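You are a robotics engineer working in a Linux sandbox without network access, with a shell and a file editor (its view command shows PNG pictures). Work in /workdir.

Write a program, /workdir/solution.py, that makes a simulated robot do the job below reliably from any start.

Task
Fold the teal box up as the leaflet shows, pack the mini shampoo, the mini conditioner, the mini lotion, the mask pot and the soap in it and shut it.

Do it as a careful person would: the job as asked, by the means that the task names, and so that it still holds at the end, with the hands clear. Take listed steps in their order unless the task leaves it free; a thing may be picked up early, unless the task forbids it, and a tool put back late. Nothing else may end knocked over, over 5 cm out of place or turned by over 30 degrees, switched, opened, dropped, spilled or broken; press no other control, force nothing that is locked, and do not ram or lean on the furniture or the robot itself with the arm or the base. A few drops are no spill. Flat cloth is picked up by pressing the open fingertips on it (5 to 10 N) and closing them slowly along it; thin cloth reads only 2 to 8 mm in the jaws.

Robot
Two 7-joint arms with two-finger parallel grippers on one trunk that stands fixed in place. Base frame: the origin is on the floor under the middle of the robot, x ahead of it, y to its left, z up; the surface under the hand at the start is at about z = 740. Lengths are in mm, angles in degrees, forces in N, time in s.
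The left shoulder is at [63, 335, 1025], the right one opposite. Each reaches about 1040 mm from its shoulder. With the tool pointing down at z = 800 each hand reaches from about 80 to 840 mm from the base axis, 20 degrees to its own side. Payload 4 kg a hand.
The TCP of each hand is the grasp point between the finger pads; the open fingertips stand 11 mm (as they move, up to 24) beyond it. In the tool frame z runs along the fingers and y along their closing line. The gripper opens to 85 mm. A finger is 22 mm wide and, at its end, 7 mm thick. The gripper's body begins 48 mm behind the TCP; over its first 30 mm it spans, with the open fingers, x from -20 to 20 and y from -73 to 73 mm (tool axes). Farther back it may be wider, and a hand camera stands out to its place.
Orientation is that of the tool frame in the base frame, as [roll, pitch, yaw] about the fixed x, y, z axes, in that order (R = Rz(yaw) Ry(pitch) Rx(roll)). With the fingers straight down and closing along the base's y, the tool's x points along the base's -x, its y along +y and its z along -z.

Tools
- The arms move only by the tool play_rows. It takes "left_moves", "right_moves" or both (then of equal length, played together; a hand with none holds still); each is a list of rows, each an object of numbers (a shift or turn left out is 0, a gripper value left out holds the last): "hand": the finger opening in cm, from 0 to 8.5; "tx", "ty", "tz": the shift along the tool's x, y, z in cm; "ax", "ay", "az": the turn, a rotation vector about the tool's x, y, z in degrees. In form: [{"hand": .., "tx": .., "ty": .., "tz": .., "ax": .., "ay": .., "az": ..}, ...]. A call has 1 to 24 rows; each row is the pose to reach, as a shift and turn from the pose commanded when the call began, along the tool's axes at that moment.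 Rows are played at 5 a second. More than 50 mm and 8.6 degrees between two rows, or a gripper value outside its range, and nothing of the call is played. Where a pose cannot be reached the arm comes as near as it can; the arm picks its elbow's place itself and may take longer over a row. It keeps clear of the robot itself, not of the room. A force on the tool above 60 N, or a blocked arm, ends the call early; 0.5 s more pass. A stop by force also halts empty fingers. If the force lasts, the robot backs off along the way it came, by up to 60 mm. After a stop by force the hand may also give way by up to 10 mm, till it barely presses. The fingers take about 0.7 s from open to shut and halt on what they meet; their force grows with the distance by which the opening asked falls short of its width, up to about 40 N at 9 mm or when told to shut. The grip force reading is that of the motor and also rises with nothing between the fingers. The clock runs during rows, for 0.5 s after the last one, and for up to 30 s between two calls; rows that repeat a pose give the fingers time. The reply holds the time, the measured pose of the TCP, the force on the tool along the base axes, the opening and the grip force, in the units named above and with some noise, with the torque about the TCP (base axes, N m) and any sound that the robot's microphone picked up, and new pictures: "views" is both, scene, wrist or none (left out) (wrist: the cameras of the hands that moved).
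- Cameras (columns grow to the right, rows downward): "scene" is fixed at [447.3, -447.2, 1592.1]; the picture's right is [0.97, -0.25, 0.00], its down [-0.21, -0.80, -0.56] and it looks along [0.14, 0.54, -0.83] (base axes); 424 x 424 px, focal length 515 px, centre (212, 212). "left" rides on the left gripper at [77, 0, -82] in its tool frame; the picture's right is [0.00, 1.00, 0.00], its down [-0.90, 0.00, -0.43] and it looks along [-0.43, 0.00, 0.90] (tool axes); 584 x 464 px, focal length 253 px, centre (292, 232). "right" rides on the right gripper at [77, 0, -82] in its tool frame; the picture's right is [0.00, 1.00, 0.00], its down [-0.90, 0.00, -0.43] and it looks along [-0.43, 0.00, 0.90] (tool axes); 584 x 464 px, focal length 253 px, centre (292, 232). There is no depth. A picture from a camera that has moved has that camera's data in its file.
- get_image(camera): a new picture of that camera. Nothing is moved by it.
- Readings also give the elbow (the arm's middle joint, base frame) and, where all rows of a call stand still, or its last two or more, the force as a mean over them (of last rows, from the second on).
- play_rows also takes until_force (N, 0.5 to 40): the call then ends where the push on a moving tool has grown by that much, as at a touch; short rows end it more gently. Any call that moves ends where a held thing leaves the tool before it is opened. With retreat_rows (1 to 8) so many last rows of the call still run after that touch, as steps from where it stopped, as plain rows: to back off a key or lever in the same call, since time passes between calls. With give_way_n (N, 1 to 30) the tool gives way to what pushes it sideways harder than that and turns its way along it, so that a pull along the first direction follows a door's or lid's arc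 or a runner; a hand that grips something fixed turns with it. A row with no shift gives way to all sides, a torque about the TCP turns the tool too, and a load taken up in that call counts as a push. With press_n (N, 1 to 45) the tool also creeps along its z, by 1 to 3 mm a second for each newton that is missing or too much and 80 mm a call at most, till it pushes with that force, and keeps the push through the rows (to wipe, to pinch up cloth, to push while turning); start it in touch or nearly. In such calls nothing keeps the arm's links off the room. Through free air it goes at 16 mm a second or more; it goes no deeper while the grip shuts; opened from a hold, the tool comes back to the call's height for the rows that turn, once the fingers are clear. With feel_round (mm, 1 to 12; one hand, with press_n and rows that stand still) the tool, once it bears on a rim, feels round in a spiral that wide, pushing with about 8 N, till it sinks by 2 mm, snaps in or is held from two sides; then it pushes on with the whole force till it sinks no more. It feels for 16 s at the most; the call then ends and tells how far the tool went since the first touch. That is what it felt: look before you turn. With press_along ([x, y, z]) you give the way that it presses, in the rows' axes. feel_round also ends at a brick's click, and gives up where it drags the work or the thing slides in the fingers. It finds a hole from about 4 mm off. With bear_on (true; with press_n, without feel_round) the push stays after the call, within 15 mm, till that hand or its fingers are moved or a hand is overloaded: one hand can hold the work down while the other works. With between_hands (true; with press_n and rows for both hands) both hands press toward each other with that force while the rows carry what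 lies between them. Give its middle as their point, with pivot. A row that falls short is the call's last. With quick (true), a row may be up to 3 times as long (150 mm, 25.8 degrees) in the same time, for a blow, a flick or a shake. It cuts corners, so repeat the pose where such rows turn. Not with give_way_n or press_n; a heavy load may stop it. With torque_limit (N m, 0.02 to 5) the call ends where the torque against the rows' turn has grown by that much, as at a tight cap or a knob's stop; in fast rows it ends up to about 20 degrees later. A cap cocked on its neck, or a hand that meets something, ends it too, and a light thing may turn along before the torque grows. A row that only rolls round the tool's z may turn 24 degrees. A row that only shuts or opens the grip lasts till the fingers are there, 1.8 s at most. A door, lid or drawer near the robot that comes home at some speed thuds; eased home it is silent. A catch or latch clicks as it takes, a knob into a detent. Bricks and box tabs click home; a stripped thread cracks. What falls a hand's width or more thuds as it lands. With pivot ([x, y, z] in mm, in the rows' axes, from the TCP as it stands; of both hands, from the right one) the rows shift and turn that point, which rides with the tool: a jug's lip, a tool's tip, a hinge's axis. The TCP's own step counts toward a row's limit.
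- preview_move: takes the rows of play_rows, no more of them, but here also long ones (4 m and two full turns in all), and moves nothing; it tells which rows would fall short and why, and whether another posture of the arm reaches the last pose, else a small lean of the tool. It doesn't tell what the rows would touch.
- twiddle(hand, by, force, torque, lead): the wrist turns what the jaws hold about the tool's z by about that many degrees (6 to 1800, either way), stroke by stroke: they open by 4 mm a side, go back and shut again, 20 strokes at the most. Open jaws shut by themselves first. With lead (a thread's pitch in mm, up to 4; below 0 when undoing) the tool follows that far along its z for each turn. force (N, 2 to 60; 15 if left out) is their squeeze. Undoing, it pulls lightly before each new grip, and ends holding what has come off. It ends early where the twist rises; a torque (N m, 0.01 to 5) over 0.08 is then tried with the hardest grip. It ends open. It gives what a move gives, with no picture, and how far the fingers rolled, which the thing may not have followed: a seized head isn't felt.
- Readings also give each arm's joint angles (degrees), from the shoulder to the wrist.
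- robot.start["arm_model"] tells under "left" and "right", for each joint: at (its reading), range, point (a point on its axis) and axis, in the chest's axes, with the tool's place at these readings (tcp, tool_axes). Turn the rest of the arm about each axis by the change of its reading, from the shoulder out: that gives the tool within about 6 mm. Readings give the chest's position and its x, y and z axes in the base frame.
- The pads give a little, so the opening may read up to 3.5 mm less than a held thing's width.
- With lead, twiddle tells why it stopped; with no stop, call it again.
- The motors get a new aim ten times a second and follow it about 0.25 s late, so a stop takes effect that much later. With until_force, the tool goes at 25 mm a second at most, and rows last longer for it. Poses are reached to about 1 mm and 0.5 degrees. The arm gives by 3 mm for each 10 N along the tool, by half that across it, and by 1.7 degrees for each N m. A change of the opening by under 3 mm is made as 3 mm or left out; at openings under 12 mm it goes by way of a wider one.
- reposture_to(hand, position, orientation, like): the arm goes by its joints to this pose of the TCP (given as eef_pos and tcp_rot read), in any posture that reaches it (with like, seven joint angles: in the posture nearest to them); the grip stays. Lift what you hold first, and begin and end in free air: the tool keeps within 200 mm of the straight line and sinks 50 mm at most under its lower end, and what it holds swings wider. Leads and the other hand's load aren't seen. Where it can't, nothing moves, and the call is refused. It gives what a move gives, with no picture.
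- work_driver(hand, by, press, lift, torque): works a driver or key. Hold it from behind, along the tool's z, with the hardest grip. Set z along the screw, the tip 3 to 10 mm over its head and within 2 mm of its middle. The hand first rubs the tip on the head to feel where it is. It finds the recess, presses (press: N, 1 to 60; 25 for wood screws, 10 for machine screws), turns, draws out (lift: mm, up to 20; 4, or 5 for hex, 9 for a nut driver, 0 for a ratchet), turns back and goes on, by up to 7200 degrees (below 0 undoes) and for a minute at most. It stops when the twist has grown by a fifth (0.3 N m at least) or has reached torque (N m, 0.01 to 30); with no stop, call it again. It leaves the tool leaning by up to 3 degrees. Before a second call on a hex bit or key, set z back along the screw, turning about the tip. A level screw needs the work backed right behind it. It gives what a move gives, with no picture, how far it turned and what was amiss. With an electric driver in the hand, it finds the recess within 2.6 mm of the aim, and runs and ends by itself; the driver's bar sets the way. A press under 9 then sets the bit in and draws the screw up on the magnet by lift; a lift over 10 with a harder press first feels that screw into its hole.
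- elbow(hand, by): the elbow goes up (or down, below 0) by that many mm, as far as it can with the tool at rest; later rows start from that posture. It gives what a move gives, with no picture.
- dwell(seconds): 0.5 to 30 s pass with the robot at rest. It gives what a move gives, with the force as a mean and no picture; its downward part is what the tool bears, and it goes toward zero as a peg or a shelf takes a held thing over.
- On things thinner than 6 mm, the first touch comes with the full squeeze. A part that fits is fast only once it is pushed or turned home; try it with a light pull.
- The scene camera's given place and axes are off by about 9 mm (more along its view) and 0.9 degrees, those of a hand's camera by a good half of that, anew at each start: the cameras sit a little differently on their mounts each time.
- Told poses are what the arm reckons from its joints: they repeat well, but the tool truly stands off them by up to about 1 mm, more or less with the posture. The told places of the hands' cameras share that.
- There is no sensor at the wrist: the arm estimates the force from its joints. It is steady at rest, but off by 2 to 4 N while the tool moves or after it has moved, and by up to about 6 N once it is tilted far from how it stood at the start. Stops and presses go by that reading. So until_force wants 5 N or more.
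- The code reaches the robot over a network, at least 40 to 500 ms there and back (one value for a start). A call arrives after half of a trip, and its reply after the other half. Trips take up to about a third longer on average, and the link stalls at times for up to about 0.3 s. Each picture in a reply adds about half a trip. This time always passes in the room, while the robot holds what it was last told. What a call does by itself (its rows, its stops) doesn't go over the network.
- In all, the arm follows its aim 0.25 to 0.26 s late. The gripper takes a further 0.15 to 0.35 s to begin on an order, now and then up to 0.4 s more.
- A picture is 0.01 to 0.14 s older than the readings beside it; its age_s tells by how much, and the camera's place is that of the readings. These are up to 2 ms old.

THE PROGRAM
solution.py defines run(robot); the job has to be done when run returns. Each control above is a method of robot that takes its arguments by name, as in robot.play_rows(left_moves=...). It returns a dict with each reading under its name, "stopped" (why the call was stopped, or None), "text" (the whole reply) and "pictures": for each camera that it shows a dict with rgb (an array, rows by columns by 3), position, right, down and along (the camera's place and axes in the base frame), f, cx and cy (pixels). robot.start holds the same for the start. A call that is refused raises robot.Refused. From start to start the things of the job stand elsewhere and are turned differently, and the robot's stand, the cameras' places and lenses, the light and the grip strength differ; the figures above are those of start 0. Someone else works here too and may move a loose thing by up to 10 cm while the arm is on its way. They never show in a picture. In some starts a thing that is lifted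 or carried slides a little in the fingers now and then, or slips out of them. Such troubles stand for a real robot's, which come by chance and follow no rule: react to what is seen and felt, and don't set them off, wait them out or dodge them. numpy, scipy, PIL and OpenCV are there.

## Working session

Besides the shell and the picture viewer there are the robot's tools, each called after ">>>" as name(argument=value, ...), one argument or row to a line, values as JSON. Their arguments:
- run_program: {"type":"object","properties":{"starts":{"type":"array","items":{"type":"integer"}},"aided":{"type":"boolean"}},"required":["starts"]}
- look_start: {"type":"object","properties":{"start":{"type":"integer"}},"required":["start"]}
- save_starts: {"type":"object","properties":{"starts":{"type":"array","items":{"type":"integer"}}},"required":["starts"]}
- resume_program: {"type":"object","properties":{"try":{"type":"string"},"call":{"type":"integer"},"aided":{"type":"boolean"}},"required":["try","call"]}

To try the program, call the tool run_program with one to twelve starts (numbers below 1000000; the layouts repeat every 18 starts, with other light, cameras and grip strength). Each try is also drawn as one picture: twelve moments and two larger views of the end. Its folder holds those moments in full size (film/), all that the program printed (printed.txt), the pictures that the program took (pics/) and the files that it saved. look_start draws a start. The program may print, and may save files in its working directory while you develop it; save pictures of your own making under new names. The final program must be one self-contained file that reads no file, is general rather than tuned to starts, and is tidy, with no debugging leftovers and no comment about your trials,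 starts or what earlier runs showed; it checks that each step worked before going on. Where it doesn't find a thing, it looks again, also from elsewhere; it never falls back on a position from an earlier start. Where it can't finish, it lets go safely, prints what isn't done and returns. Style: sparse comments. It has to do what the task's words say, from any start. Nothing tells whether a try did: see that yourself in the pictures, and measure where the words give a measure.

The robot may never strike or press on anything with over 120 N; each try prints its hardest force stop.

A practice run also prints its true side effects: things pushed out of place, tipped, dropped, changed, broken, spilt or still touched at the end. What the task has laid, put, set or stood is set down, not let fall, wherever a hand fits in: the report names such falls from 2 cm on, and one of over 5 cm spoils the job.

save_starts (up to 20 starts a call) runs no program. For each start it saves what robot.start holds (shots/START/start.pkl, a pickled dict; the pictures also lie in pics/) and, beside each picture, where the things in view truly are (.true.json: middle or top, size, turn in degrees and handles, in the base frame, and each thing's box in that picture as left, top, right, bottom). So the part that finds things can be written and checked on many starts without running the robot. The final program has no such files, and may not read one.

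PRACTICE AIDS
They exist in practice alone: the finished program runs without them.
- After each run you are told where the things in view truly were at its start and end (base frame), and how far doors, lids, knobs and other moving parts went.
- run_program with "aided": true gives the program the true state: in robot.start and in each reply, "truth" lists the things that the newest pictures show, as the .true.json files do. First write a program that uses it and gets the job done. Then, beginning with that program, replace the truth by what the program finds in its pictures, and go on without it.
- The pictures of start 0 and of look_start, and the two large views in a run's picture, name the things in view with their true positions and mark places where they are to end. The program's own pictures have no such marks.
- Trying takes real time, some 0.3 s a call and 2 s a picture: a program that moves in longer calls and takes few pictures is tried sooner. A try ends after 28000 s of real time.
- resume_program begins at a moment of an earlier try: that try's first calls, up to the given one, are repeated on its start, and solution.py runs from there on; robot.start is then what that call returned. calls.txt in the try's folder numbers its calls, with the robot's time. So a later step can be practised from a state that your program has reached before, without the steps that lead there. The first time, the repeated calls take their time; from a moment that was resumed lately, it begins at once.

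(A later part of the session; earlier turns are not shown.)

```bash
cd /workdir/dev; cat job.py main.py
```

```text
WORK_AREAS = [((-205, -140), (205, 280)), ((-125, -195), (125, 325)), ((-45, -250), (45, 450))]
INNER_SPOTS = [[(0, -25), (55, -20)], [(0, 200), (60, 225)]]
OUTER_SPOTS = [[(0, -158), (85, -158), (142, -103), (60, -102), (142, 0)], [(0, 292), (75, 290), (132, 215), (142, 103)]]
SLIDE_LAG = 6.0
PLACES = [(-48, 35), (48, 35), (-58, -22), (12, -21), (71, -21)]


def rectangle(low, high):
    return [(low[0], low[1]), (high[0], low[1]), (high[0], high[1]), (low[0], high[1])]


def between(start, end, share):
    """The box part of the way from one place to another, turning about the blank's middle."""
    middle = start.at(0, 65) + (end.at(0, 65) - start.at(0, 65)) * share
    box = start.but({"yaw": start["yaw"] + wrap(end["yaw"] - start["yaw"]) * share})
    x, y, _ = middle - box.way(0, 65)
    return box.but({"x": x, "y": y})


class Handler(Folder):
    """Finds things, and moves the loose ones about the table."""

    def together(self, height, camera, y=290):
        """Both hands go to mirrored places; `camera` is the cameras' side, as (ahead, outward)."""
        rows = {}
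        for hand in self.rig.hands:
            tip, R = np.array([470, hand.side * y, self.level(height)]), upright([camera[0], camera[1] * hand.side, 0])
            rows[hand] = hand.rows([(tip, R), (tip, R)])
        self.rig.play(rows)

    def take_posture(self, height, camera, like):
        waiting = [self.rig.right, self.rig.left]
        for hand in waiting * 2:
            if hand in waiting:
                try:
                    hand.reposture([470, hand.side * 290, self.level(height)], upright([camera[0], camera[1] * hand.side, 0]), like)
                    waiting.remove(hand)
                except self.rig.robot.Refused:
                    pass
        if waiting:
            raise Trouble("the arms cannot get into their working posture")

    def survey(self):
        """Looks all round from two heights; finds the blank, the things to pack, the table's edge and what else is there."""
        rig, box = self.rig, self.box
        for hand in rig.hands:
            hand.opening = 0.0
        rig.play({hand: hand.rows([(np.r_[min(hand.tip()[0], 470), hand.tip()[1], self.level(335)], None)]) for hand in rig.hands},
                 dict.fromkeys(rig.hands, 0.0))
        self.take_posture(325, (-0.9, -0.45), SURVEY_POSTURE)
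        pictures = {hand: [rig.picture(hand)] for hand in rig.hands}
        for height, camera in ((325, (0.3, -1)), (325, (1, 0.3)), (325, (0, 1)), (190, (0, 1)), (190, (1, 0)), (190, (0.3, -1))):
            self.together(height, camera)
            for hand in rig.hands:
                pictures[hand].append(rig.picture(hand))
        self.take_posture(220, (0, -1), WORK_POSTURE)
        self.together(220, (1, 0), 330)
        for hand in rig.hands:
            hand.camera = Camera(pictures[hand])
        views = [View(picture, hand.camera) for hand in rig.hands for picture in pictures[hand]]
        search_box(box, views, np.arange(0, 360, 3))
        found, expected = fit(box, views, dict(x=20, y=20, yaw=5), (16, 10, 6, 3, 2, 2), [hand.camera for hand in rig.hands])
        if found < max(100, 0.6 * expected):
            raise Lost("the flat box is not to be seen")
        for item in self.items:
            item.find(views, box, box["z"], (150, -700), (900, 700))
        self.table = Table(views, box, self.items)
        self.fore, self.aft = rig.hands if self.front[1] > 0 else rig.hands[::-1]

    def rest(self, *hands):
        for hand in hands or self.rig.hands:
            hand.travel([440, hand.side * 340, self.level(220)], upright(AHEAD), self.level(self.headroom), gap=0)

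    def seek(self, item):
        """Looks for a thing over the whole table, from several sides."""
        self.rest()
        views = []
        for camera in ((1, 0), (0.3, -1), (-0.6, -1), (0.3, -1), (1, 0), (0.3, 1)):
            self.together(325, camera)
            views += self.rig.views()
            if item.find(views, self.box, self.box["z"], (150, -700), (900, 700)) > 0.7:
                break
        self.rest()
        if item.xy is None:
            raise Lost(f"the {item.name} is not to be seen")

    def hand_for(self, item):
        return self.rig.left if item.xy[1] > self.box["y"] else self.rig.right

    def walls(self, xy):
        """How far places are from the walls of the folded box."""
        beyond = np.abs((xy - self.box.at(0, 2)[:2]) @ rot(UP, self.box["yaw"])[:2, :2]) - [116, 72]
        return np.abs(np.linalg.norm(np.maximum(beyond, 0), axis=-1) + np.minimum(beyond.max(-1), 0))

    def grip(self, hand, item):
        """The best way to take a thing: how cramped it is, the place on the table, and the tool's axes."""
        others = [other for other in self.items if other is not item and other.xy is not None]
        options = []
        for yaw in item.yaw + np.arange(0, 360, 180 if item.period > 1 else 15):
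            for offset in (0, 10, -10)[:1 + 2 * (item.period > 1)]:
                turn = rot(UP, yaw)
                spot = item.xy + (item.grip + offset) * rot(UP, item.yaw)[:2, 0]
                fingers = spot + np.array([(x, y * (item.width / 2 + 16)) for x in (-9, 0, 9) for y in (1, -1)]) @ turn[:2, :2].T
                body = spot + np.array([(70, 0), (0, 75), (0, -75)]) @ turn[:2, :2].T
                cramped = sum(max(0, 8 - other.distance(fingers).min()) for other in others)
                if self.headroom == OVER_LID:
                    cramped += max(0, 10 - self.walls(fingers).min())
                cost = 20 * cramped + 5 * max(0, 15 - self.table.room(body).min()) + abs(offset) + abs(wrap(yaw + 25 * hand.side)) / 5
                options.append((cost, cramped, spot, upright(turn[:, 0])))
        _, cramped, spot, R = min(options, key=lambda option: option[0])
        if reach(spot) > 700:
            outward = np.r_[spot - SHOULDER * [1, hand.side], 0]
            R = rot(np.cross(outward, UP), (reach(spot) - 685) / 5) @ R
        return cramped, spot, R

    def approach(self, item):
        """Brings a hand over a thing and looks at it closely, until it is seen where it is expected."""
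        for attempt in range(8):
            if item.xy is None:
                self.seek(item)
            hand = self.hand_for(item)
            self.rest(*(other for other in self.rig.hands if other is not hand))
            _, spot, R = self.grip(hand, item)
            height = max(HOVER + 25 * (attempt // 3), self.headroom * (np.abs(self.box.local(np.r_[spot, 0])[:2] - [0, 110]) < 200).all())
            hand.travel(np.r_[spot, self.level(height)], R, self.level(self.headroom), gap=70)
            xy, yaw = item.xy, item.yaw
            score = item.find(self.rig.views(hand), self.box, self.box["z"], xy - 130, xy + 130)
            if score > 0.7 - 0.04 * attempt and np.linalg.norm(item.xy - xy) < 20 and abs(wrap((item.yaw - yaw) * 360 / item.period)) < 40 * 360 / item.period:
                return hand
            if score < 0.4:
                item.xy = None
        raise Lost(f"the {item.name} is not to be seen from close by")

    def pick(self, item):
        """Takes a thing up; gives the hand, and the way from its fingertips to the middle of the thing's foot."""
        for _ in range(4):
            hand = self.approach(item)
            _, spot, R = self.grip(hand, item)
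            inside = self.inside(item)
            low = 7 + 3 * inside + abs(R[2, 1]) * item.width / 2
            hand.travel(np.r_[spot, self.level(HOVER)], R, self.level(HOVER), gap=item.width + (12 if inside else 20))
            hand.go(np.r_[spot, self.level(62 if inside else 34)], step=20)
            if not hand.touch(np.r_[spot, self.level(low)] - hand.aimed_tip(), 8):
                hand.wait(4, gap=12)
                if hand.read("finger_gap") > 16:
                    hand.holding = True
                    return hand, np.r_[item.xy, self.level(3 * inside)] - hand.aimed_tip()
            hand.wait(2, gap=item.width + 16)
            hand.go(np.r_[spot, self.level(HOVER)], step=20)
        raise Trouble(f"the {item.name} cannot be gripped")

    def inside(self, item):
        return self.headroom == OVER_LID and item.xy is not None and (np.abs(self.box.local(np.r_[item.xy, 0])[:2]) < [104, 60]).all()

    def lower(self, hand, height):
        """Lowers the held thing to just over where it should land; tells whether the way was free."""
        for _ in range(3):
            before = hand.read("force")[2]
            if not hand.touch(UP * (self.level(height + 6) - hand.aimed_tip()[2]), 10):
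                return True
            if hand.read("force")[2] > before + 5:
                break
        return False

    def set_down(self, hand, height):
        """Lowers the held thing until it bears on something, and lets go."""
        hand.touch(UP * (self.level(height - 3) - hand.aimed_tip()[2]), 5)
        hand.holding = False
        hand.wait(3, gap=float(hand.read("finger_gap")) + 9)
        hand.go(np.r_[hand.aimed_tip()[:2], self.level(HOVER)], step=15)

    def put_aside(self, hand, item, offset, keep_off):
        """Takes the held thing to the nearest free place within easy reach that is not in `keep_off`."""
        table, xy = self.table, self.table.plan.xy
        free = (table.distances(~table.bare) > 70) & (table.distances(keep_off) > item.length / 2 + 28) & (reach(xy) < 640) & (reach(xy) > 300)
        free &= (xy[..., 1] - self.box["y"]) * hand.side > 0
        for other in self.items:
            if other is not item and other.xy is not None:
                free &= other.distance(xy) > 75
        goal = xy[free][np.linalg.norm(xy[free] - item.xy, axis=1).argmin()] if free.any() else item.xy
        hand.shift(UP * (CARRY - 7), step=12)
        hand.move([(np.r_[goal - offset[:2], hand.aimed_tip()[2]], None), (np.r_[goal, self.level(12)] - offset, None)], step=25)
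        self.set_down(hand, -offset[2])
        item.xy = goal

    def work_area(self, box):
        return self.table.plan.shape([[box.at(*corner) for corner in rectangle(*area)] for area in WORK_AREAS])

    def after_slip(self, hand, item):
        item.xy = hand.tip()[:2]
        hand.go(np.r_[hand.aimed_tip()[:2], self.level(HOVER + 30)], step=20)
        hand.wait(3, gap=70)
        item.find(self.rig.views(hand), self.box, self.box["z"], item.xy - 130, item.xy + 130)

    def work_place(self):
        """Where to fold the blank: across the robot, well within reach, its near flaps wholly on the table or wholly off it."""
        box, table = self.box, self.table
        yaw, middle = (180.0, 65.0) if self.fore is self.rig.left else (0.0, -65.0)
        options = []
        for x in table.edge + np.r_[129, 205:340:5]:
            for y in middle + np.arange(-40, 41, 10):
                goal = box.but({"x": x, "y": y, "yaw": yaw})
                far_side = table.room(np.array([(x + 192 - 12 * (along > 135), goal.at(0, along)[1]) for along in range(-130, 266, 15)])).min()
                near_side = reach(np.array([(x - 174, goal.at(0, along)[1]) for along in (-85, 218)])).min()
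                swept = np.concatenate([corners for share in (0.2, 0.4, 0.6, 0.8) for corners in footprint(between(box, goal, share))])
                cost = abs(x - 450) * (1 + 2 * (x > 510)) + abs(y - middle) + 25 * (x < table.edge + 150) + 15 * max(0, 252 - near_side)
                cost += 1.5 * max(0, 45 - far_side) + 10 * max(0, 8 - far_side) + 10 * max(0, 8 - table.room(swept).min())
                options.append((cost, goal))
        return min(options, key=lambda option: option[0])[1]

    def clear_way(self, goal):
        """Moves the things that lie where the blank will slide or the hands will work."""
        plan = self.table.plan
        for _ in range(12):
            swept = plan.shape([corners for share in np.linspace(0, 1, 13) for corners in footprint(between(self.box, goal, share))])
            needed = swept | self.work_area(goal)
            in_way = [item for item in self.items if item.xy is not None and (plan.shape([item.outline(8)]) & needed).any()]
            if not in_way:
                return
            hand, offset = self.pick(in_way[0])
            try:
                self.put_aside(hand, in_way[0], offset, needed)
            except Slipped:
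                self.after_slip(hand, in_way[0])
        raise Trouble("there is no room to fold the box")

    def finger_spots(self, goal):
        """Two places on the blank, far apart, that stay on the table and within reach while it slides."""
        stages = [between(self.box, goal, share) for share in (0, 0.5, 1)]

        def cost(hand, spot):
            xy = np.array([stage.at(*spot)[:2] for stage in stages])
            return 20 * np.maximum(0, [self.table.edge + 30 - xy[:, 0].min(), reach(xy).max() - 670, 260 - reach(xy).min(),
                                       -40 - (xy[:, 1] * hand.side).min(), 50 - self.table.room(xy).min()]).sum()

        flat = not any(self.box[name] for name in CREASES)
        front, back = ([(s * x, y) for x, y in inner + outer * flat for s in (1, -1)] for inner, outer in zip(INNER_SPOTS, OUTER_SPOTS))
        pairs = [(cost(self.fore, a) + cost(self.aft, b) - np.hypot(a[0] - b[0], a[1] - b[1]), a, b) for a in front for b in back]
        return dict(zip((self.fore, self.aft), min(pairs)[1:]))

    def slide(self, goal):
        """Slides the blank under two fingertips."""
        box, start = self.box, Carton(self.box)
        spots = self.finger_spots(goal)
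        for hand, spot in spots.items():
            hand.travel(box.at(*spot, HOVER), upright(self.far), self.level(HOVER), gap=0)
        self.look()
        if np.linalg.norm(box.at(0, 65) - start.at(0, 65)) > 15:
            return
        start = Carton(box)

        def pose(hand, share, height):
            there = between(start, goal, share)
            lag = SLIDE_LAG * min(1, 10 * share) * unit(goal.at(*spots[hand]) - start.at(*spots[hand]))
            return there.at(*spots[hand], height) + lag, rot(UP, there["yaw"] - start["yaw"]) @ turns[hand]

        turns = {hand: hand.aim[1] for hand in spots}
        length = max(np.linalg.norm(goal.at(*spot) - start.at(*spot)) for spot in spots.values())
        self.rig.play({hand: hand.rows([pose(hand, 0, 15)], 30) for hand in spots})
        way = [(0, height) for height in (8, 2, -2, -6, -6)] + [(share, -6) for share in sweep(0, 1, 7 / (length + 7))[1:]]
        way += [(1, height) for height in (-6, -6, 0, 15, 50, 85, 120, 150, 150)]
        self.rig.play({hand: [hand.rows([pose(hand, *point)], 999, 999)[0] for point in way] for hand in spots})
        box.update(between(start, goal, 0.9))
        self.search(self.rig.views(), {})

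    def make_room(self):
        for item in self.items:
            if item.xy is None:
                self.seek(item)
        for attempt in range(8):
            goal = self.work_place()
            self.clear_way(goal)
            off = np.abs([self.box["x"] - goal["x"], self.box["y"] - goal["y"], wrap(self.box["yaw"] - goal["yaw"])])
            if (off < np.array([6, 22, 2.5]) * (1 + 0.5 * (attempt > 3))).all():
                return
            self.slide(goal)
        raise Trouble("the blank does not slide to where it can be folded")

    def find_box(self):
        """Lifts both hands clear and looks for the box from several sides."""
        self.retire()
        views = []
        for camera in ((1, 0), (0.3, 1), (1, 0), (0.3, -1)):
            self.together(325, camera)
            views += self.rig.views()
        self.rest()
        before = self.box.at(0, 0)
        self.search(views[2:], {name: (self.box[name] - 40, self.box[name] + 40) for name in self.loose_creases() if abs(self.box[name]) > 8})
        if np.linalg.norm(self.box.at(0, 0) - before) < 10:
            self.least_match = max(self.least_match - 0.06, 0.3)

    def retire(self):
        """Sets down what is held, lets go, and takes both hands clear."""
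        self.let_go()
        for hand in self.rig.hands:
            hand.sync()
            if hand.holding:
                self.lower(hand, 8)
                self.set_down(hand, 5)
            elif hand.opening == 0 and hand.read("finger_gap") > 2:
                hand.wait(3, gap=30)
        self.rest()


class Job(Handler):
    """Packs the folded box and shuts it."""

    def place_for(self, item, wanted):
        """The free place in the box that is nearest to the one wanted, with room for the fingers."""
        limit = 106 - item.length / 2
        spots = np.array([(x, y) for x in np.arange(-limit, limit + 1, 2) for y in np.arange(-22, 36, 3)])
        shape = np.concatenate([np.linspace(a, b, 7) for a, b in zip(item.outline(3, (0, 0), 0), np.roll(item.outline(3, (0, 0), 0), 1, 0))]
                               + [[(0, 0)], bar(-11, 11, item.width / 2 + 15)])
        points = (spots[:, None] + shape) @ rot(UP, self.box["yaw"])[:2, :2].T + self.box.at(0, 0)[:2]
        cost = np.linalg.norm(spots - wanted, axis=1)
        for other in self.items:
            if other is not item and self.inside(other):
                cost += 30 * np.maximum(-other.distance(points).min(1), 0)
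        return spots[cost.argmin()]

    def way_in(self, hand, wanted):
        """Stops on the way to the box: low over the table, round the raised lid, then over a wall."""
        x, y, _ = self.box.local(hand.aimed_tip())
        far = -self.near
        if y > 110:
            corner = [(far * 178, 330, CARRY)] * int(x * far < 178 and y > 250)
            return [(x, y, CARRY)] + corner + [(far * 178, 190, CARRY), (far * 178, 110, OVER_WALL), (far * 140, 55, OVER_WALL)]
        if y < -190:
            return [(x, y, CARRY), (x * 0.5, -190, CARRY), (wanted[0], -135, OVER_WALL)]
        return [(x, y, OVER_WALL)] * 2

    def stow(self, hand, item, offset, wanted):
        box, goal = self.box, upright(self.far)
        spin = goal @ hand.aim[1].T
        offset = spin @ offset
        first, second, *others = [box.at(*stop) for stop in self.way_in(hand, wanted)]
        hand.go(first, step=12)
        hand.move(hand.crossing(second, goal, 0) + [(stop, None) for stop in others], step=25)
        hand.go(box.at(*wanted, OVER_WALL - 5) - offset, step=25)
        item.xy, item.yaw = hand.tip()[:2] + offset[:2], item.yaw + np.degrees(np.arctan2(spin[1, 0], spin[0, 0]))
        for inward in (0, 4, 8):
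            try:
                self.look()
            except Lost:
                self.search(self.rig.views(), {})
            spot = box.at(*self.place_for(item, wanted - inward * np.sign(wanted)), OVER_WALL - 5)
            hand.settle(spot - offset, upright(self.far))
            if self.lower(hand, 3 - offset[2]) or inward == 8:
                break
            hand.go(spot - offset, step=15)
        self.set_down(hand, 3 - offset[2])
        item.xy = spot[:2]
        self.look_inside(hand, [item], (0,))

    def look_inside(self, hand, items, places):
        """Notes which of the things are seen lying in the box."""
        views = []
        for x in places:
            hand.travel(self.box.at(x, -5, 135), upright(self.far), self.level(135), gap=70)
            views += self.rig.views(hand)
        for item in items:
            item.packed = item.find(views, self.box, self.level(3), item.xy - 60, item.xy + 60) > 0.4 and self.inside(item)

    def pack(self):
        for _ in tries(3, lambda: all(item.packed for item in self.items), "the things do not stay in the box"):
            for item, wanted in zip(self.items, PLACES):
                for _ in tries(7, lambda: item.packed, f"the {item.name} does not get into the box"):
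                    hand, offset = self.pick(item)
                    try:
                        if hand.aim[1][2, 2] > -0.999:
                            self.put_aside(hand, item, offset, self.work_area(self.box))
                        else:
                            self.stow(hand, item, offset, wanted)
                    except Slipped:
                        self.after_slip(hand, item)
            self.look_inside(hand, self.items, (0, self.near * 50))

    def corner(self, rise, flap, down):
        """Where two fingertips 42 mm apart touch the flap and the lid, which stands `rise` degrees open, and their slant."""
        placed = self.box.but({"back wall": 90.0, "lid": 90.0 - rise, "lid flap": flap}).placings()
        (flap_turn, flap_shift), (lid_turn, lid_shift) = placed["lid flap"], placed["lid"]
        low = flap_turn @ [0, 270.6 + down, -1.5] + flap_shift
        _, along, depth = lid_turn.T @ (low - lid_shift)
        high = lid_turn @ [0, along - np.sqrt(42 ** 2 - (depth + 1.5) ** 2), -1.5] + lid_shift
        return low, high, np.degrees(np.arctan2((high - low)[2], (high - low) @ self.back))

    def cap(self, *stage):
        low, high, slant = self.corner(*stage)
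        return (low + high) / 2, leaning(self.front, slant, self.far)

    def swing_lid(self):
        """One hand braces the front wall while the other pushes the lid up and over."""
        fore, box = self.fore, self.box
        R = leaning(self.front, 50, self.far)
        fore.travel(against(box.at(0, -79, 34), self.front, R) + 10 * self.front, R, self.level(130), gap=0)
        fore.shift(10 * self.back, step=5)
        stages = ((22, 0, 118, 55), (35, 3, 118, 55), (45, 6, 118, 50), (55, 15, 118, 45), (65, 20, 105, 45), (78, 22, 90, 45),
                  (88, 28, 75, 45), (90, 40, 65, 45), (90, 50, 62, 48), (90, 60, 62, 50), (90, 67, 62, 50))
        self.push_lid(stages)
        fore.shift(self.front * 40, step=10)

    def tuck(self):
        """One hand takes the lid's front corner, bends the flap in behind the front wall and presses the lid home."""
        fore, aft, box = self.fore, self.aft, self.box
        rest = box["lid flap"]
        tip, R = self.cap(28, rest - 15, 18)
        fore.go(box.at(0, -130, 125), R, gap=42)
        fore.go(tip + 8 * UP)
        fore.move([self.cap(24, rest - 10, 18)], step=5)
        R = leaning(self.back, 35, self.back)
        stop = against(box.at(0, 78, 44), self.back, R)
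        aft.shift(8 * UP + 8 * self.back, step=5)
        aft.move([(box.at(0, 110, 75), R), (stop + 25 * self.back, None)])
        aft.go(stop, step=6)
        stages = ((23, 65, 20), (22, 75, 22), (21, 85, 23), (21, 95, 24), (21, 106, 24), (21, 118, 24), (18, 122, 23), (15, 120, 21), (12, 116, 17))
        for stage in stages:
            fore.move([self.cap(*stage)], step=5, turn=4)
        _, high, slant = self.corner(*stages[-1])
        for tilt, gap in ((slant / 2, 52), (0, 70)):
            across = self.back * np.cos(np.radians(tilt)) + UP * np.sin(np.radians(tilt))
            fore.move([(high - across * gap / 2, leaning(self.front, tilt, self.far)), (None, None)], gap=gap)
        fore.go(box.at(0, box.local(high)[1] - 3, 52.5) - self.back * 35, step=3)
        self.rig.dwell(3)
        aft.shift(self.back * 30, step=6)
        fore.sync()
        fore.shift(12 * UP, step=3)
        fore.shift(60 * UP + self.front * 60)

    def press_lid(self):
        self.fore.travel(self.box.at(0, -48, 90), upright(self.far), self.level(130), gap=0)
        self.fore.touch(-37.5 * UP, 14)
        self.rig.dwell(2)
        self.fore.shift(12 * UP, step=3)

    def lid_rise(self):
        return 180 - self.box["back wall"] - self.box["lid"]

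    def look_at_lid(self):
        self.box.update({"back wall": 88.0, "lid": 91.0, "lid flap": 88.0})
        self.rest()
        self.look({"lid": (-5, 95), "back wall": (34, 90)})
        if self.lid_rise() > 15:
            self.box["lid flap"] = 62.0

    def shut(self):
        self.rest()
        self.look()
        if self.lid_rise() > 100:
            self.press_wall(self.fore, 0)
            self.let_go()
        for _ in tries(4, lambda: self.lid_rise() < 5, "the lid does not stay shut"):
            if self.lid_rise() > 15:
                self.inspect(self.fore, (0, -110, 150))
                self.swing_lid()
                self.tuck()
                self.look_at_lid()
            if self.lid_rise() <= 15:
                self.press_lid()
                self.look_at_lid()

    def attempt(self, step):
        """Does a step; where the box is not as expected, finds it anew and starts the step again."""
        for _ in range(3):
            try:
                return step()
            except Lost:
                if self.table is not None:
                    self.find_box()
                    if step != self.make_room and self.headroom == HOVER:
                        self.make_room()
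        step()


def run(robot):
    job = Job(robot)
    steps = [(job.survey, "find the things"), (job.make_room, "make room"), (job.sides, "raise the sides"),
             (job.back_ears, "turn in the back ears"), (job.front_ears, "turn in the front ears"), (job.inner_wall, "crease the inner wall"),
             (job.front_wall, "raise the front wall"), (job.roll, "lock the front wall"), (job.lid_flaps, "fold the lid's flaps"),
             (job.back_wall, "raise the back wall"), (job.pack, "pack the things"), (job.shut, "shut the lid")]
    for index, (step, _) in enumerate(steps):
        try:
            job.attempt(step)
        except (Trouble, robot.Refused) as trouble:
            print(f"Stopped: {trouble}. Not done: {', '.join(what for _, what in steps[index:])}.")
            with suppress(Trouble, robot.Refused):
                job.retire()
            return
    print("The box is folded, packed and shut.")
```

```bash
cd /workdir/dev; grep -n "on_level" *.py | cut -c1-150; awk 'length>125 {print FILENAME":"FNR": "length}' kin.py rig.py carton.py see.py items.py fold.py job.py main.py | tr '\n' ' '; echo; cat dbg.py; cat ed.py; cat brief.sh; python3 -m pyflakes --version; python3 -m black --version; nproc
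```

```text
see.py:67:    def on_level(self, pixels, z):
rig.py:135: 140 rig.py:184: 126 rig.py:210: 126 carton.py:31: 137 see.py:157: 129 see.py:191: 139 see.py:209: 130 items.py:18: 128 items.py:52: 132 items.py:56: 141 items.py:71: 130 items.py:72: 129 items.py:79: 130 items.py:90: 132 fold.py:6: 134 fold.py:110: 128 fold.py:205: 133 fold.py:250: 136 fold.py:274: 151 fold.py:284: 148 fold.py:324: 133 fold.py:398: 140 fold.py:400: 154 job.py:38: 132 job.py:50: 131 job.py:54: 129 job.py:105: 129 job.py:110: 134 job.py:126: 138 job.py:130: 159 job.py:155: 134 job.py:177: 143 job.py:184: 129 job.py:198: 128 job.py:205: 143 job.py:207: 135 job.py:208: 136 job.py:217: 133 job.py:239: 136 job.py:240: 130 job.py:290: 142 job.py:314: 140 job.py:329: 128 job.py:399: 127 job.py:417: 148 main.py:6: 141 main.py:7: 130 


import sys, pickle, os, time, traceback
np.set_printoptions(precision=0, suppress=True, linewidth=250)
_LOG = open("log.txt", "w")
def log(*a): print(*a, file=_LOG, flush=True)
SHORT = {k: "".join(w[0] for w in k.split()) for k in PANELS}
def fmt(v): return "(" + ",".join("%.0f" % x for x in v) + ")"

class Spy:
    """Counts and logs the calls."""
    def __init__(self, robot, count=0):
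        self._r, self.start, self.Refused, self.count, self.job, self.T, self.shown = robot, robot.start, robot.Refused, count, None, {}, {}
        self.T.update({t["name"]: t for t in robot.start.get("truth", [])})
    def __getattr__(self, name):
        f = getattr(self._r, name)
        def call(**kw):
            self.count += 1
            try:
                r = f(**kw)
            except self.Refused as e:
                log(self.count, name, "REFUSED", str(e)[:200]); raise
            self.T.update({t["name"]: t for t in r.get("truth", [])})
            self.note(name, kw, r)
            return r
        return call
    def true_box(self):
        b = self.T.get("teal box")
        if not b: return None
        box = flat_blank(*b["centre"][:2], b["yaw"], 740.0)
        box.update({k[9:]: v["now"] for k, v in self.T.items() if "now" in v and k.startswith("teal box ")})
        return box
    def changes(self):
        out, tb = [], self.true_box()
        if tb is None: return ""
        now = {SHORT.get(k, k): v for k, v in tb.items()}; now["tilt"] = self.T["teal box"].get("tilt", 0)
            if abs(v - self.shown.get(k, 0)) >= 1.5:
                self.shown[k] = v; out.append("%s=%.0f" % (k, v))
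        for k, v in self.T.items():
            if not k.startswith("teal") and "centre" in v:
                c = np.array(v["centre"] + [v.get("tilt", 0)])
                if k in self.shown and np.abs(c - self.shown[k]).max() >= 3: out.append(k.split()[-1] + fmt(c))
                if k not in self.shown or np.abs(c - self.shown[k]).max() >= 3: self.shown[k] = c
        return " ".join(out)
    def note(self, name, kw, r):
        if name == "get_image": return
        fr = [f for f in traceback.extract_stack()[:-2] if f.name not in ("send", "play", "move", "go", "shift", "wait", "<lambda>", "<module>", "run", "dwell", "call", "<listcomp>") and f.filename.endswith("solution.py")]
        s = "%d t%.0f %s" % (self.count, r["time"], ">".join(f.name for f in fr[-2:]) + ":%d" % fr[-1].lineno if fr else "")
        box = self.job.box
        for h in self.job.rig.hands:
            if h.name + "_moves" in kw or kw.get("hand") == h.name or np.linalg.norm(r[h.name + "_force"]) > 7:
                R = Rotation.from_euler("xyz", r[h.name + "_tcp_rot"], degrees=True).as_matrix()
                gap = r[h.name + "_finger_gap"]
                s += " %s%s" % (h.name[0].upper() if h.name + "_moves" in kw else h.name[0], fmt(box.local(np.array(r[h.name + "_eef_pos"]) + R[:, 2] * tip_length(max(gap, 0)))))
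                F = rot(UP, box["yaw"]).T @ r[h.name + "_force"]
                if np.linalg.norm(F) > 4.5: s += "F" + fmt(F)
                if gap > 3: s += "g%.0f" % gap
                m = h.chain.margin(np.array(r[h.name + "_joint angles"]))
                if m.min() < 4: s += " LIMIT%d" % m.argmin()
                if m.min() < 20 and (h.name + "_moves" in kw or kw.get("hand") == h.name): s += " q" + fmt(r[h.name + "_joint angles"])
        if r.get("stopped"): s += " STOP:" + str(r["stopped"])[:70]
        if r.get("heard"): s += " HEARD:" + str(r["heard"])[:70]
        extra = [l for l in r["text"].split("\n") if not l.startswith(("stops so", "left_", "right_", "time", "chest", "left joints", "right joints", "taken", "stopped", "heard"))]
        log(s, self.changes(), *[e[:110] for e in extra])

_fit, SUPPORT = fit, [0, 0]
def fit(*a, **k):
    SUPPORT[:] = _fit(*a, **k); return tuple(SUPPORT)

def spy_on_vision(spy):
    refit, find, init = Bench.refit, Item.find, View.__init__
    os.makedirs("looks", exist_ok=True)
    def init2(self, picture, camera):
        init(self, picture, camera); self.picture = picture
    View.__init__ = init2
    def keep(kind, views, box, what):
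        pics = [({**v.picture, "rgb": cv2.imencode(".jpg", np.asarray(v.picture["rgb"]), [cv2.IMWRITE_JPEG_QUALITY, 97, cv2.IMWRITE_JPEG_SAMPLING_FACTOR, cv2.IMWRITE_JPEG_SAMPLING_FACTOR_444])[1]}, vars(v.camera)) for v in views]
        tb = spy.true_box(); path = "looks/%04d_%s.pkl" % (spy.count, kind)
        if not os.path.exists(path): pickle.dump(dict(pics=pics, box=box, what=what, true=tb and dict(tb), T=spy.T), open(path, "wb"))
    def refit2(self, views, ranges):
        keep("refit", views, dict(self.box), ranges)
        t0 = time.time(); ok = refit(self, views, ranges); tb = spy.true_box(); b = self.box
        s = "   %d" % spy.count + " SEE %s %d/%d %.1fs" % ("ok" if ok else "BAD", *SUPPORT, time.time() - t0)
        if tb:
            s += " err" + fmt([b["x"] - tb["x"], b["y"] - tb["y"], wrap(b["yaw"] - tb["yaw"])])
            s += " " + " ".join("%s=%.0f/%.0f" % (SHORT[k], b[k], tb[k]) for k in list(PANELS)[1:] if k in ranges or abs(b[k] - tb[k]) > 4)
        else:
            s += " at" + fmt([b["x"], b["y"], b["yaw"]]) + " " + " ".join("%s=%.0f" % (SHORT[k], b[k]) for k in ranges)
        log(s, spy.changes()); return ok
    def find2(self, views, box, z, low, high):
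        if len(views) < 3: keep("find", views, dict(box), (self.name, z, low, high))
        score = find(self, views, box, z, low, high); t = spy.T.get(self.name)
        s = "   %d" % spy.count + " FIND %s %.2f" % (self.name, score)
        if self.xy is not None:
            s += " at" + fmt([*self.xy, self.yaw])
            if t: s += " err" + fmt([*(self.xy - t["centre"][:2]), (self.yaw - t["yaw"] - 90 * bool(self.cap) + self.period / 2) % self.period - self.period / 2])
        log(s); return score
    Bench.refit, Item.find = refit2, find2
    def made(self, *a): log("   !!", type(self).__name__, *a)
    Trouble.__init__ = made

def save(job, spy, tag):
    hands = {h.name: {k: v for k, v in vars(h).items() if k not in ("rig", "camera", "chain")} | {"camera": vars(h.camera)} for h in job.rig.hands}
    table = {k: v for k, v in vars(job.table).items() if k != "plan"}
    rest = {k: v for k, v in vars(job).items() if k not in ("rig", "table", "items", "box", "fore", "aft", "holder")}
    pickle.dump(dict(count=spy.count, hands=hands, table=table, items=[vars(i) for i in job.items], box=dict(job.box), fore=job.fore.name, holder=job.holder and job.holder.name, rest=rest,
                     start={k: v for k, v in spy.first.items() if k != "pictures"}, last={k: v for k, v in job.rig.last.items() if k != "pictures"}, T=spy.T), open(f"state_{tag}.pkl", "wb"))

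def restore(robot, path):
    S = pickle.load(open(path, "rb"))
    spy = Spy(robot, S["count"]); spy.start = spy.first = S["start"]; spy.T = S["T"]
    job = Job(spy); job.rig.last = S["last"]
    vars(job).update(S["rest"])
    for h in job.rig.hands:
        cam = Camera.__new__(Camera); vars(cam).update(S["hands"][h.name].pop("camera")); vars(h).update(S["hands"][h.name]); h.camera = cam
    job.table = Table.__new__(Table); vars(job.table).update(S["table"]); job.table.plan = Plan((0, -900), (1200, 900), 4.0)
    for i, v in zip(job.items, S["items"]): i.xy, i.yaw, i.packed = v["xy"], v["yaw"], v.get("packed", False)
    job.box.update(S["box"])
    job.fore, job.aft = job.rig.hands if S["fore"] == "left" else job.rig.hands[::-1]
    job.holder = S.get("holder") and getattr(job.rig, S["holder"])
    return spy, job

STEPS = "survey make_room sides back_ears front_ears inner_wall front_wall roll lid_flaps back_wall pack shut".split()

def run(robot):
    global FIRST, FROM
    if FIRST == "auto":
        import glob
        for path in sorted(glob.glob(f"/workdir/runs/{FROM}*/state_*.pkl")):
            last = pickle.load(open(path, "rb"))["last"]
            if np.abs(np.array(last["left_joint angles"] + last["right_joint angles"]) - (robot.start["left_joint angles"] + robot.start["right_joint angles"])).max() < 0.25 and abs(last["time"] - robot.start["time"]) < 3:
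                FIRST, FROM = path.split("state_")[1][:-4], path.split("/")[-2]
                break
    steps = STEPS[STEPS.index(FIRST):STEPS.index(LAST) + 1]
    if FIRST == "survey":
        spy = Spy(robot); spy.first = robot.start; job = Job(spy)
    else:
        spy, job = restore(robot, f"/workdir/runs/{FROM}/state_{FIRST}.pkl")
    spy.job = job; spy_on_vision(spy)
    try:
        for step in steps:
            if step != "survey": save(job, spy, step)
            log("=====", step, "after call", spy.count)
            job.attempt(getattr(job, step))
            if step == "survey": log("   box", fmt([job.box["x"], job.box["y"], job.box["yaw"]]), "edge", job.table.edge, "goal", fmt(list(job.work_place()[k] for k in ("x", "y", "yaw"))))
        save(job, spy, (STEPS + ["end"])[STEPS.index(LAST) + 1])
        log("===== DONE", spy.count, job.rig.last["time"])
    except Exception as e:
        log("===== FAILED", spy.count, "".join(traceback.format_exception(e)[-4:]))
    for c in ("left", "right", "scene"): spy.get_image(camera=c)
    spy.shown = {}; log("END", spy.changes())

def resync(job, holder=None):
    spy = job.rig.robot
    job.rig.dwell(0.5)
    for h in job.rig.hands:
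        h.aim = h.pose(); h.opening = float(h.read("finger_gap")) if h.read("finger_gap") > 3 else 0.0
        job.rig.picture(h)
    spy.get_image(camera="scene")
    job.box.update(spy.true_box()); job.holder = holder
def sub(path, *pairs):
    s=open(path).read()
    for old,new in pairs:
        assert s.count(old)==1,(path,s.count(old),old)
        s=s.replace(old,new)
    open(path,'w').write(s)
def cut(path,a,b=None):
    s=open(path).read(); i=s.index(a); return s[i:s.index(b,i)] if b else s[i:]
#!/bin/bash
# brief.sh run-prefix : the notable lines of each log
cd /workdir/runs
for d in $1*; do echo "## $d"; grep -E "FAILED|DONE|!!|BAD|STOP|REFUSED|LIMIT|short|^END|goal|HEARD|Error" $d/log.txt | grep -v "STOP:.*the force on the tool chan" | cut -c1-${2:-170} | head -${3:-14}; done
2
python3.13: No module named pyflakes
python3.13: No module named black
```

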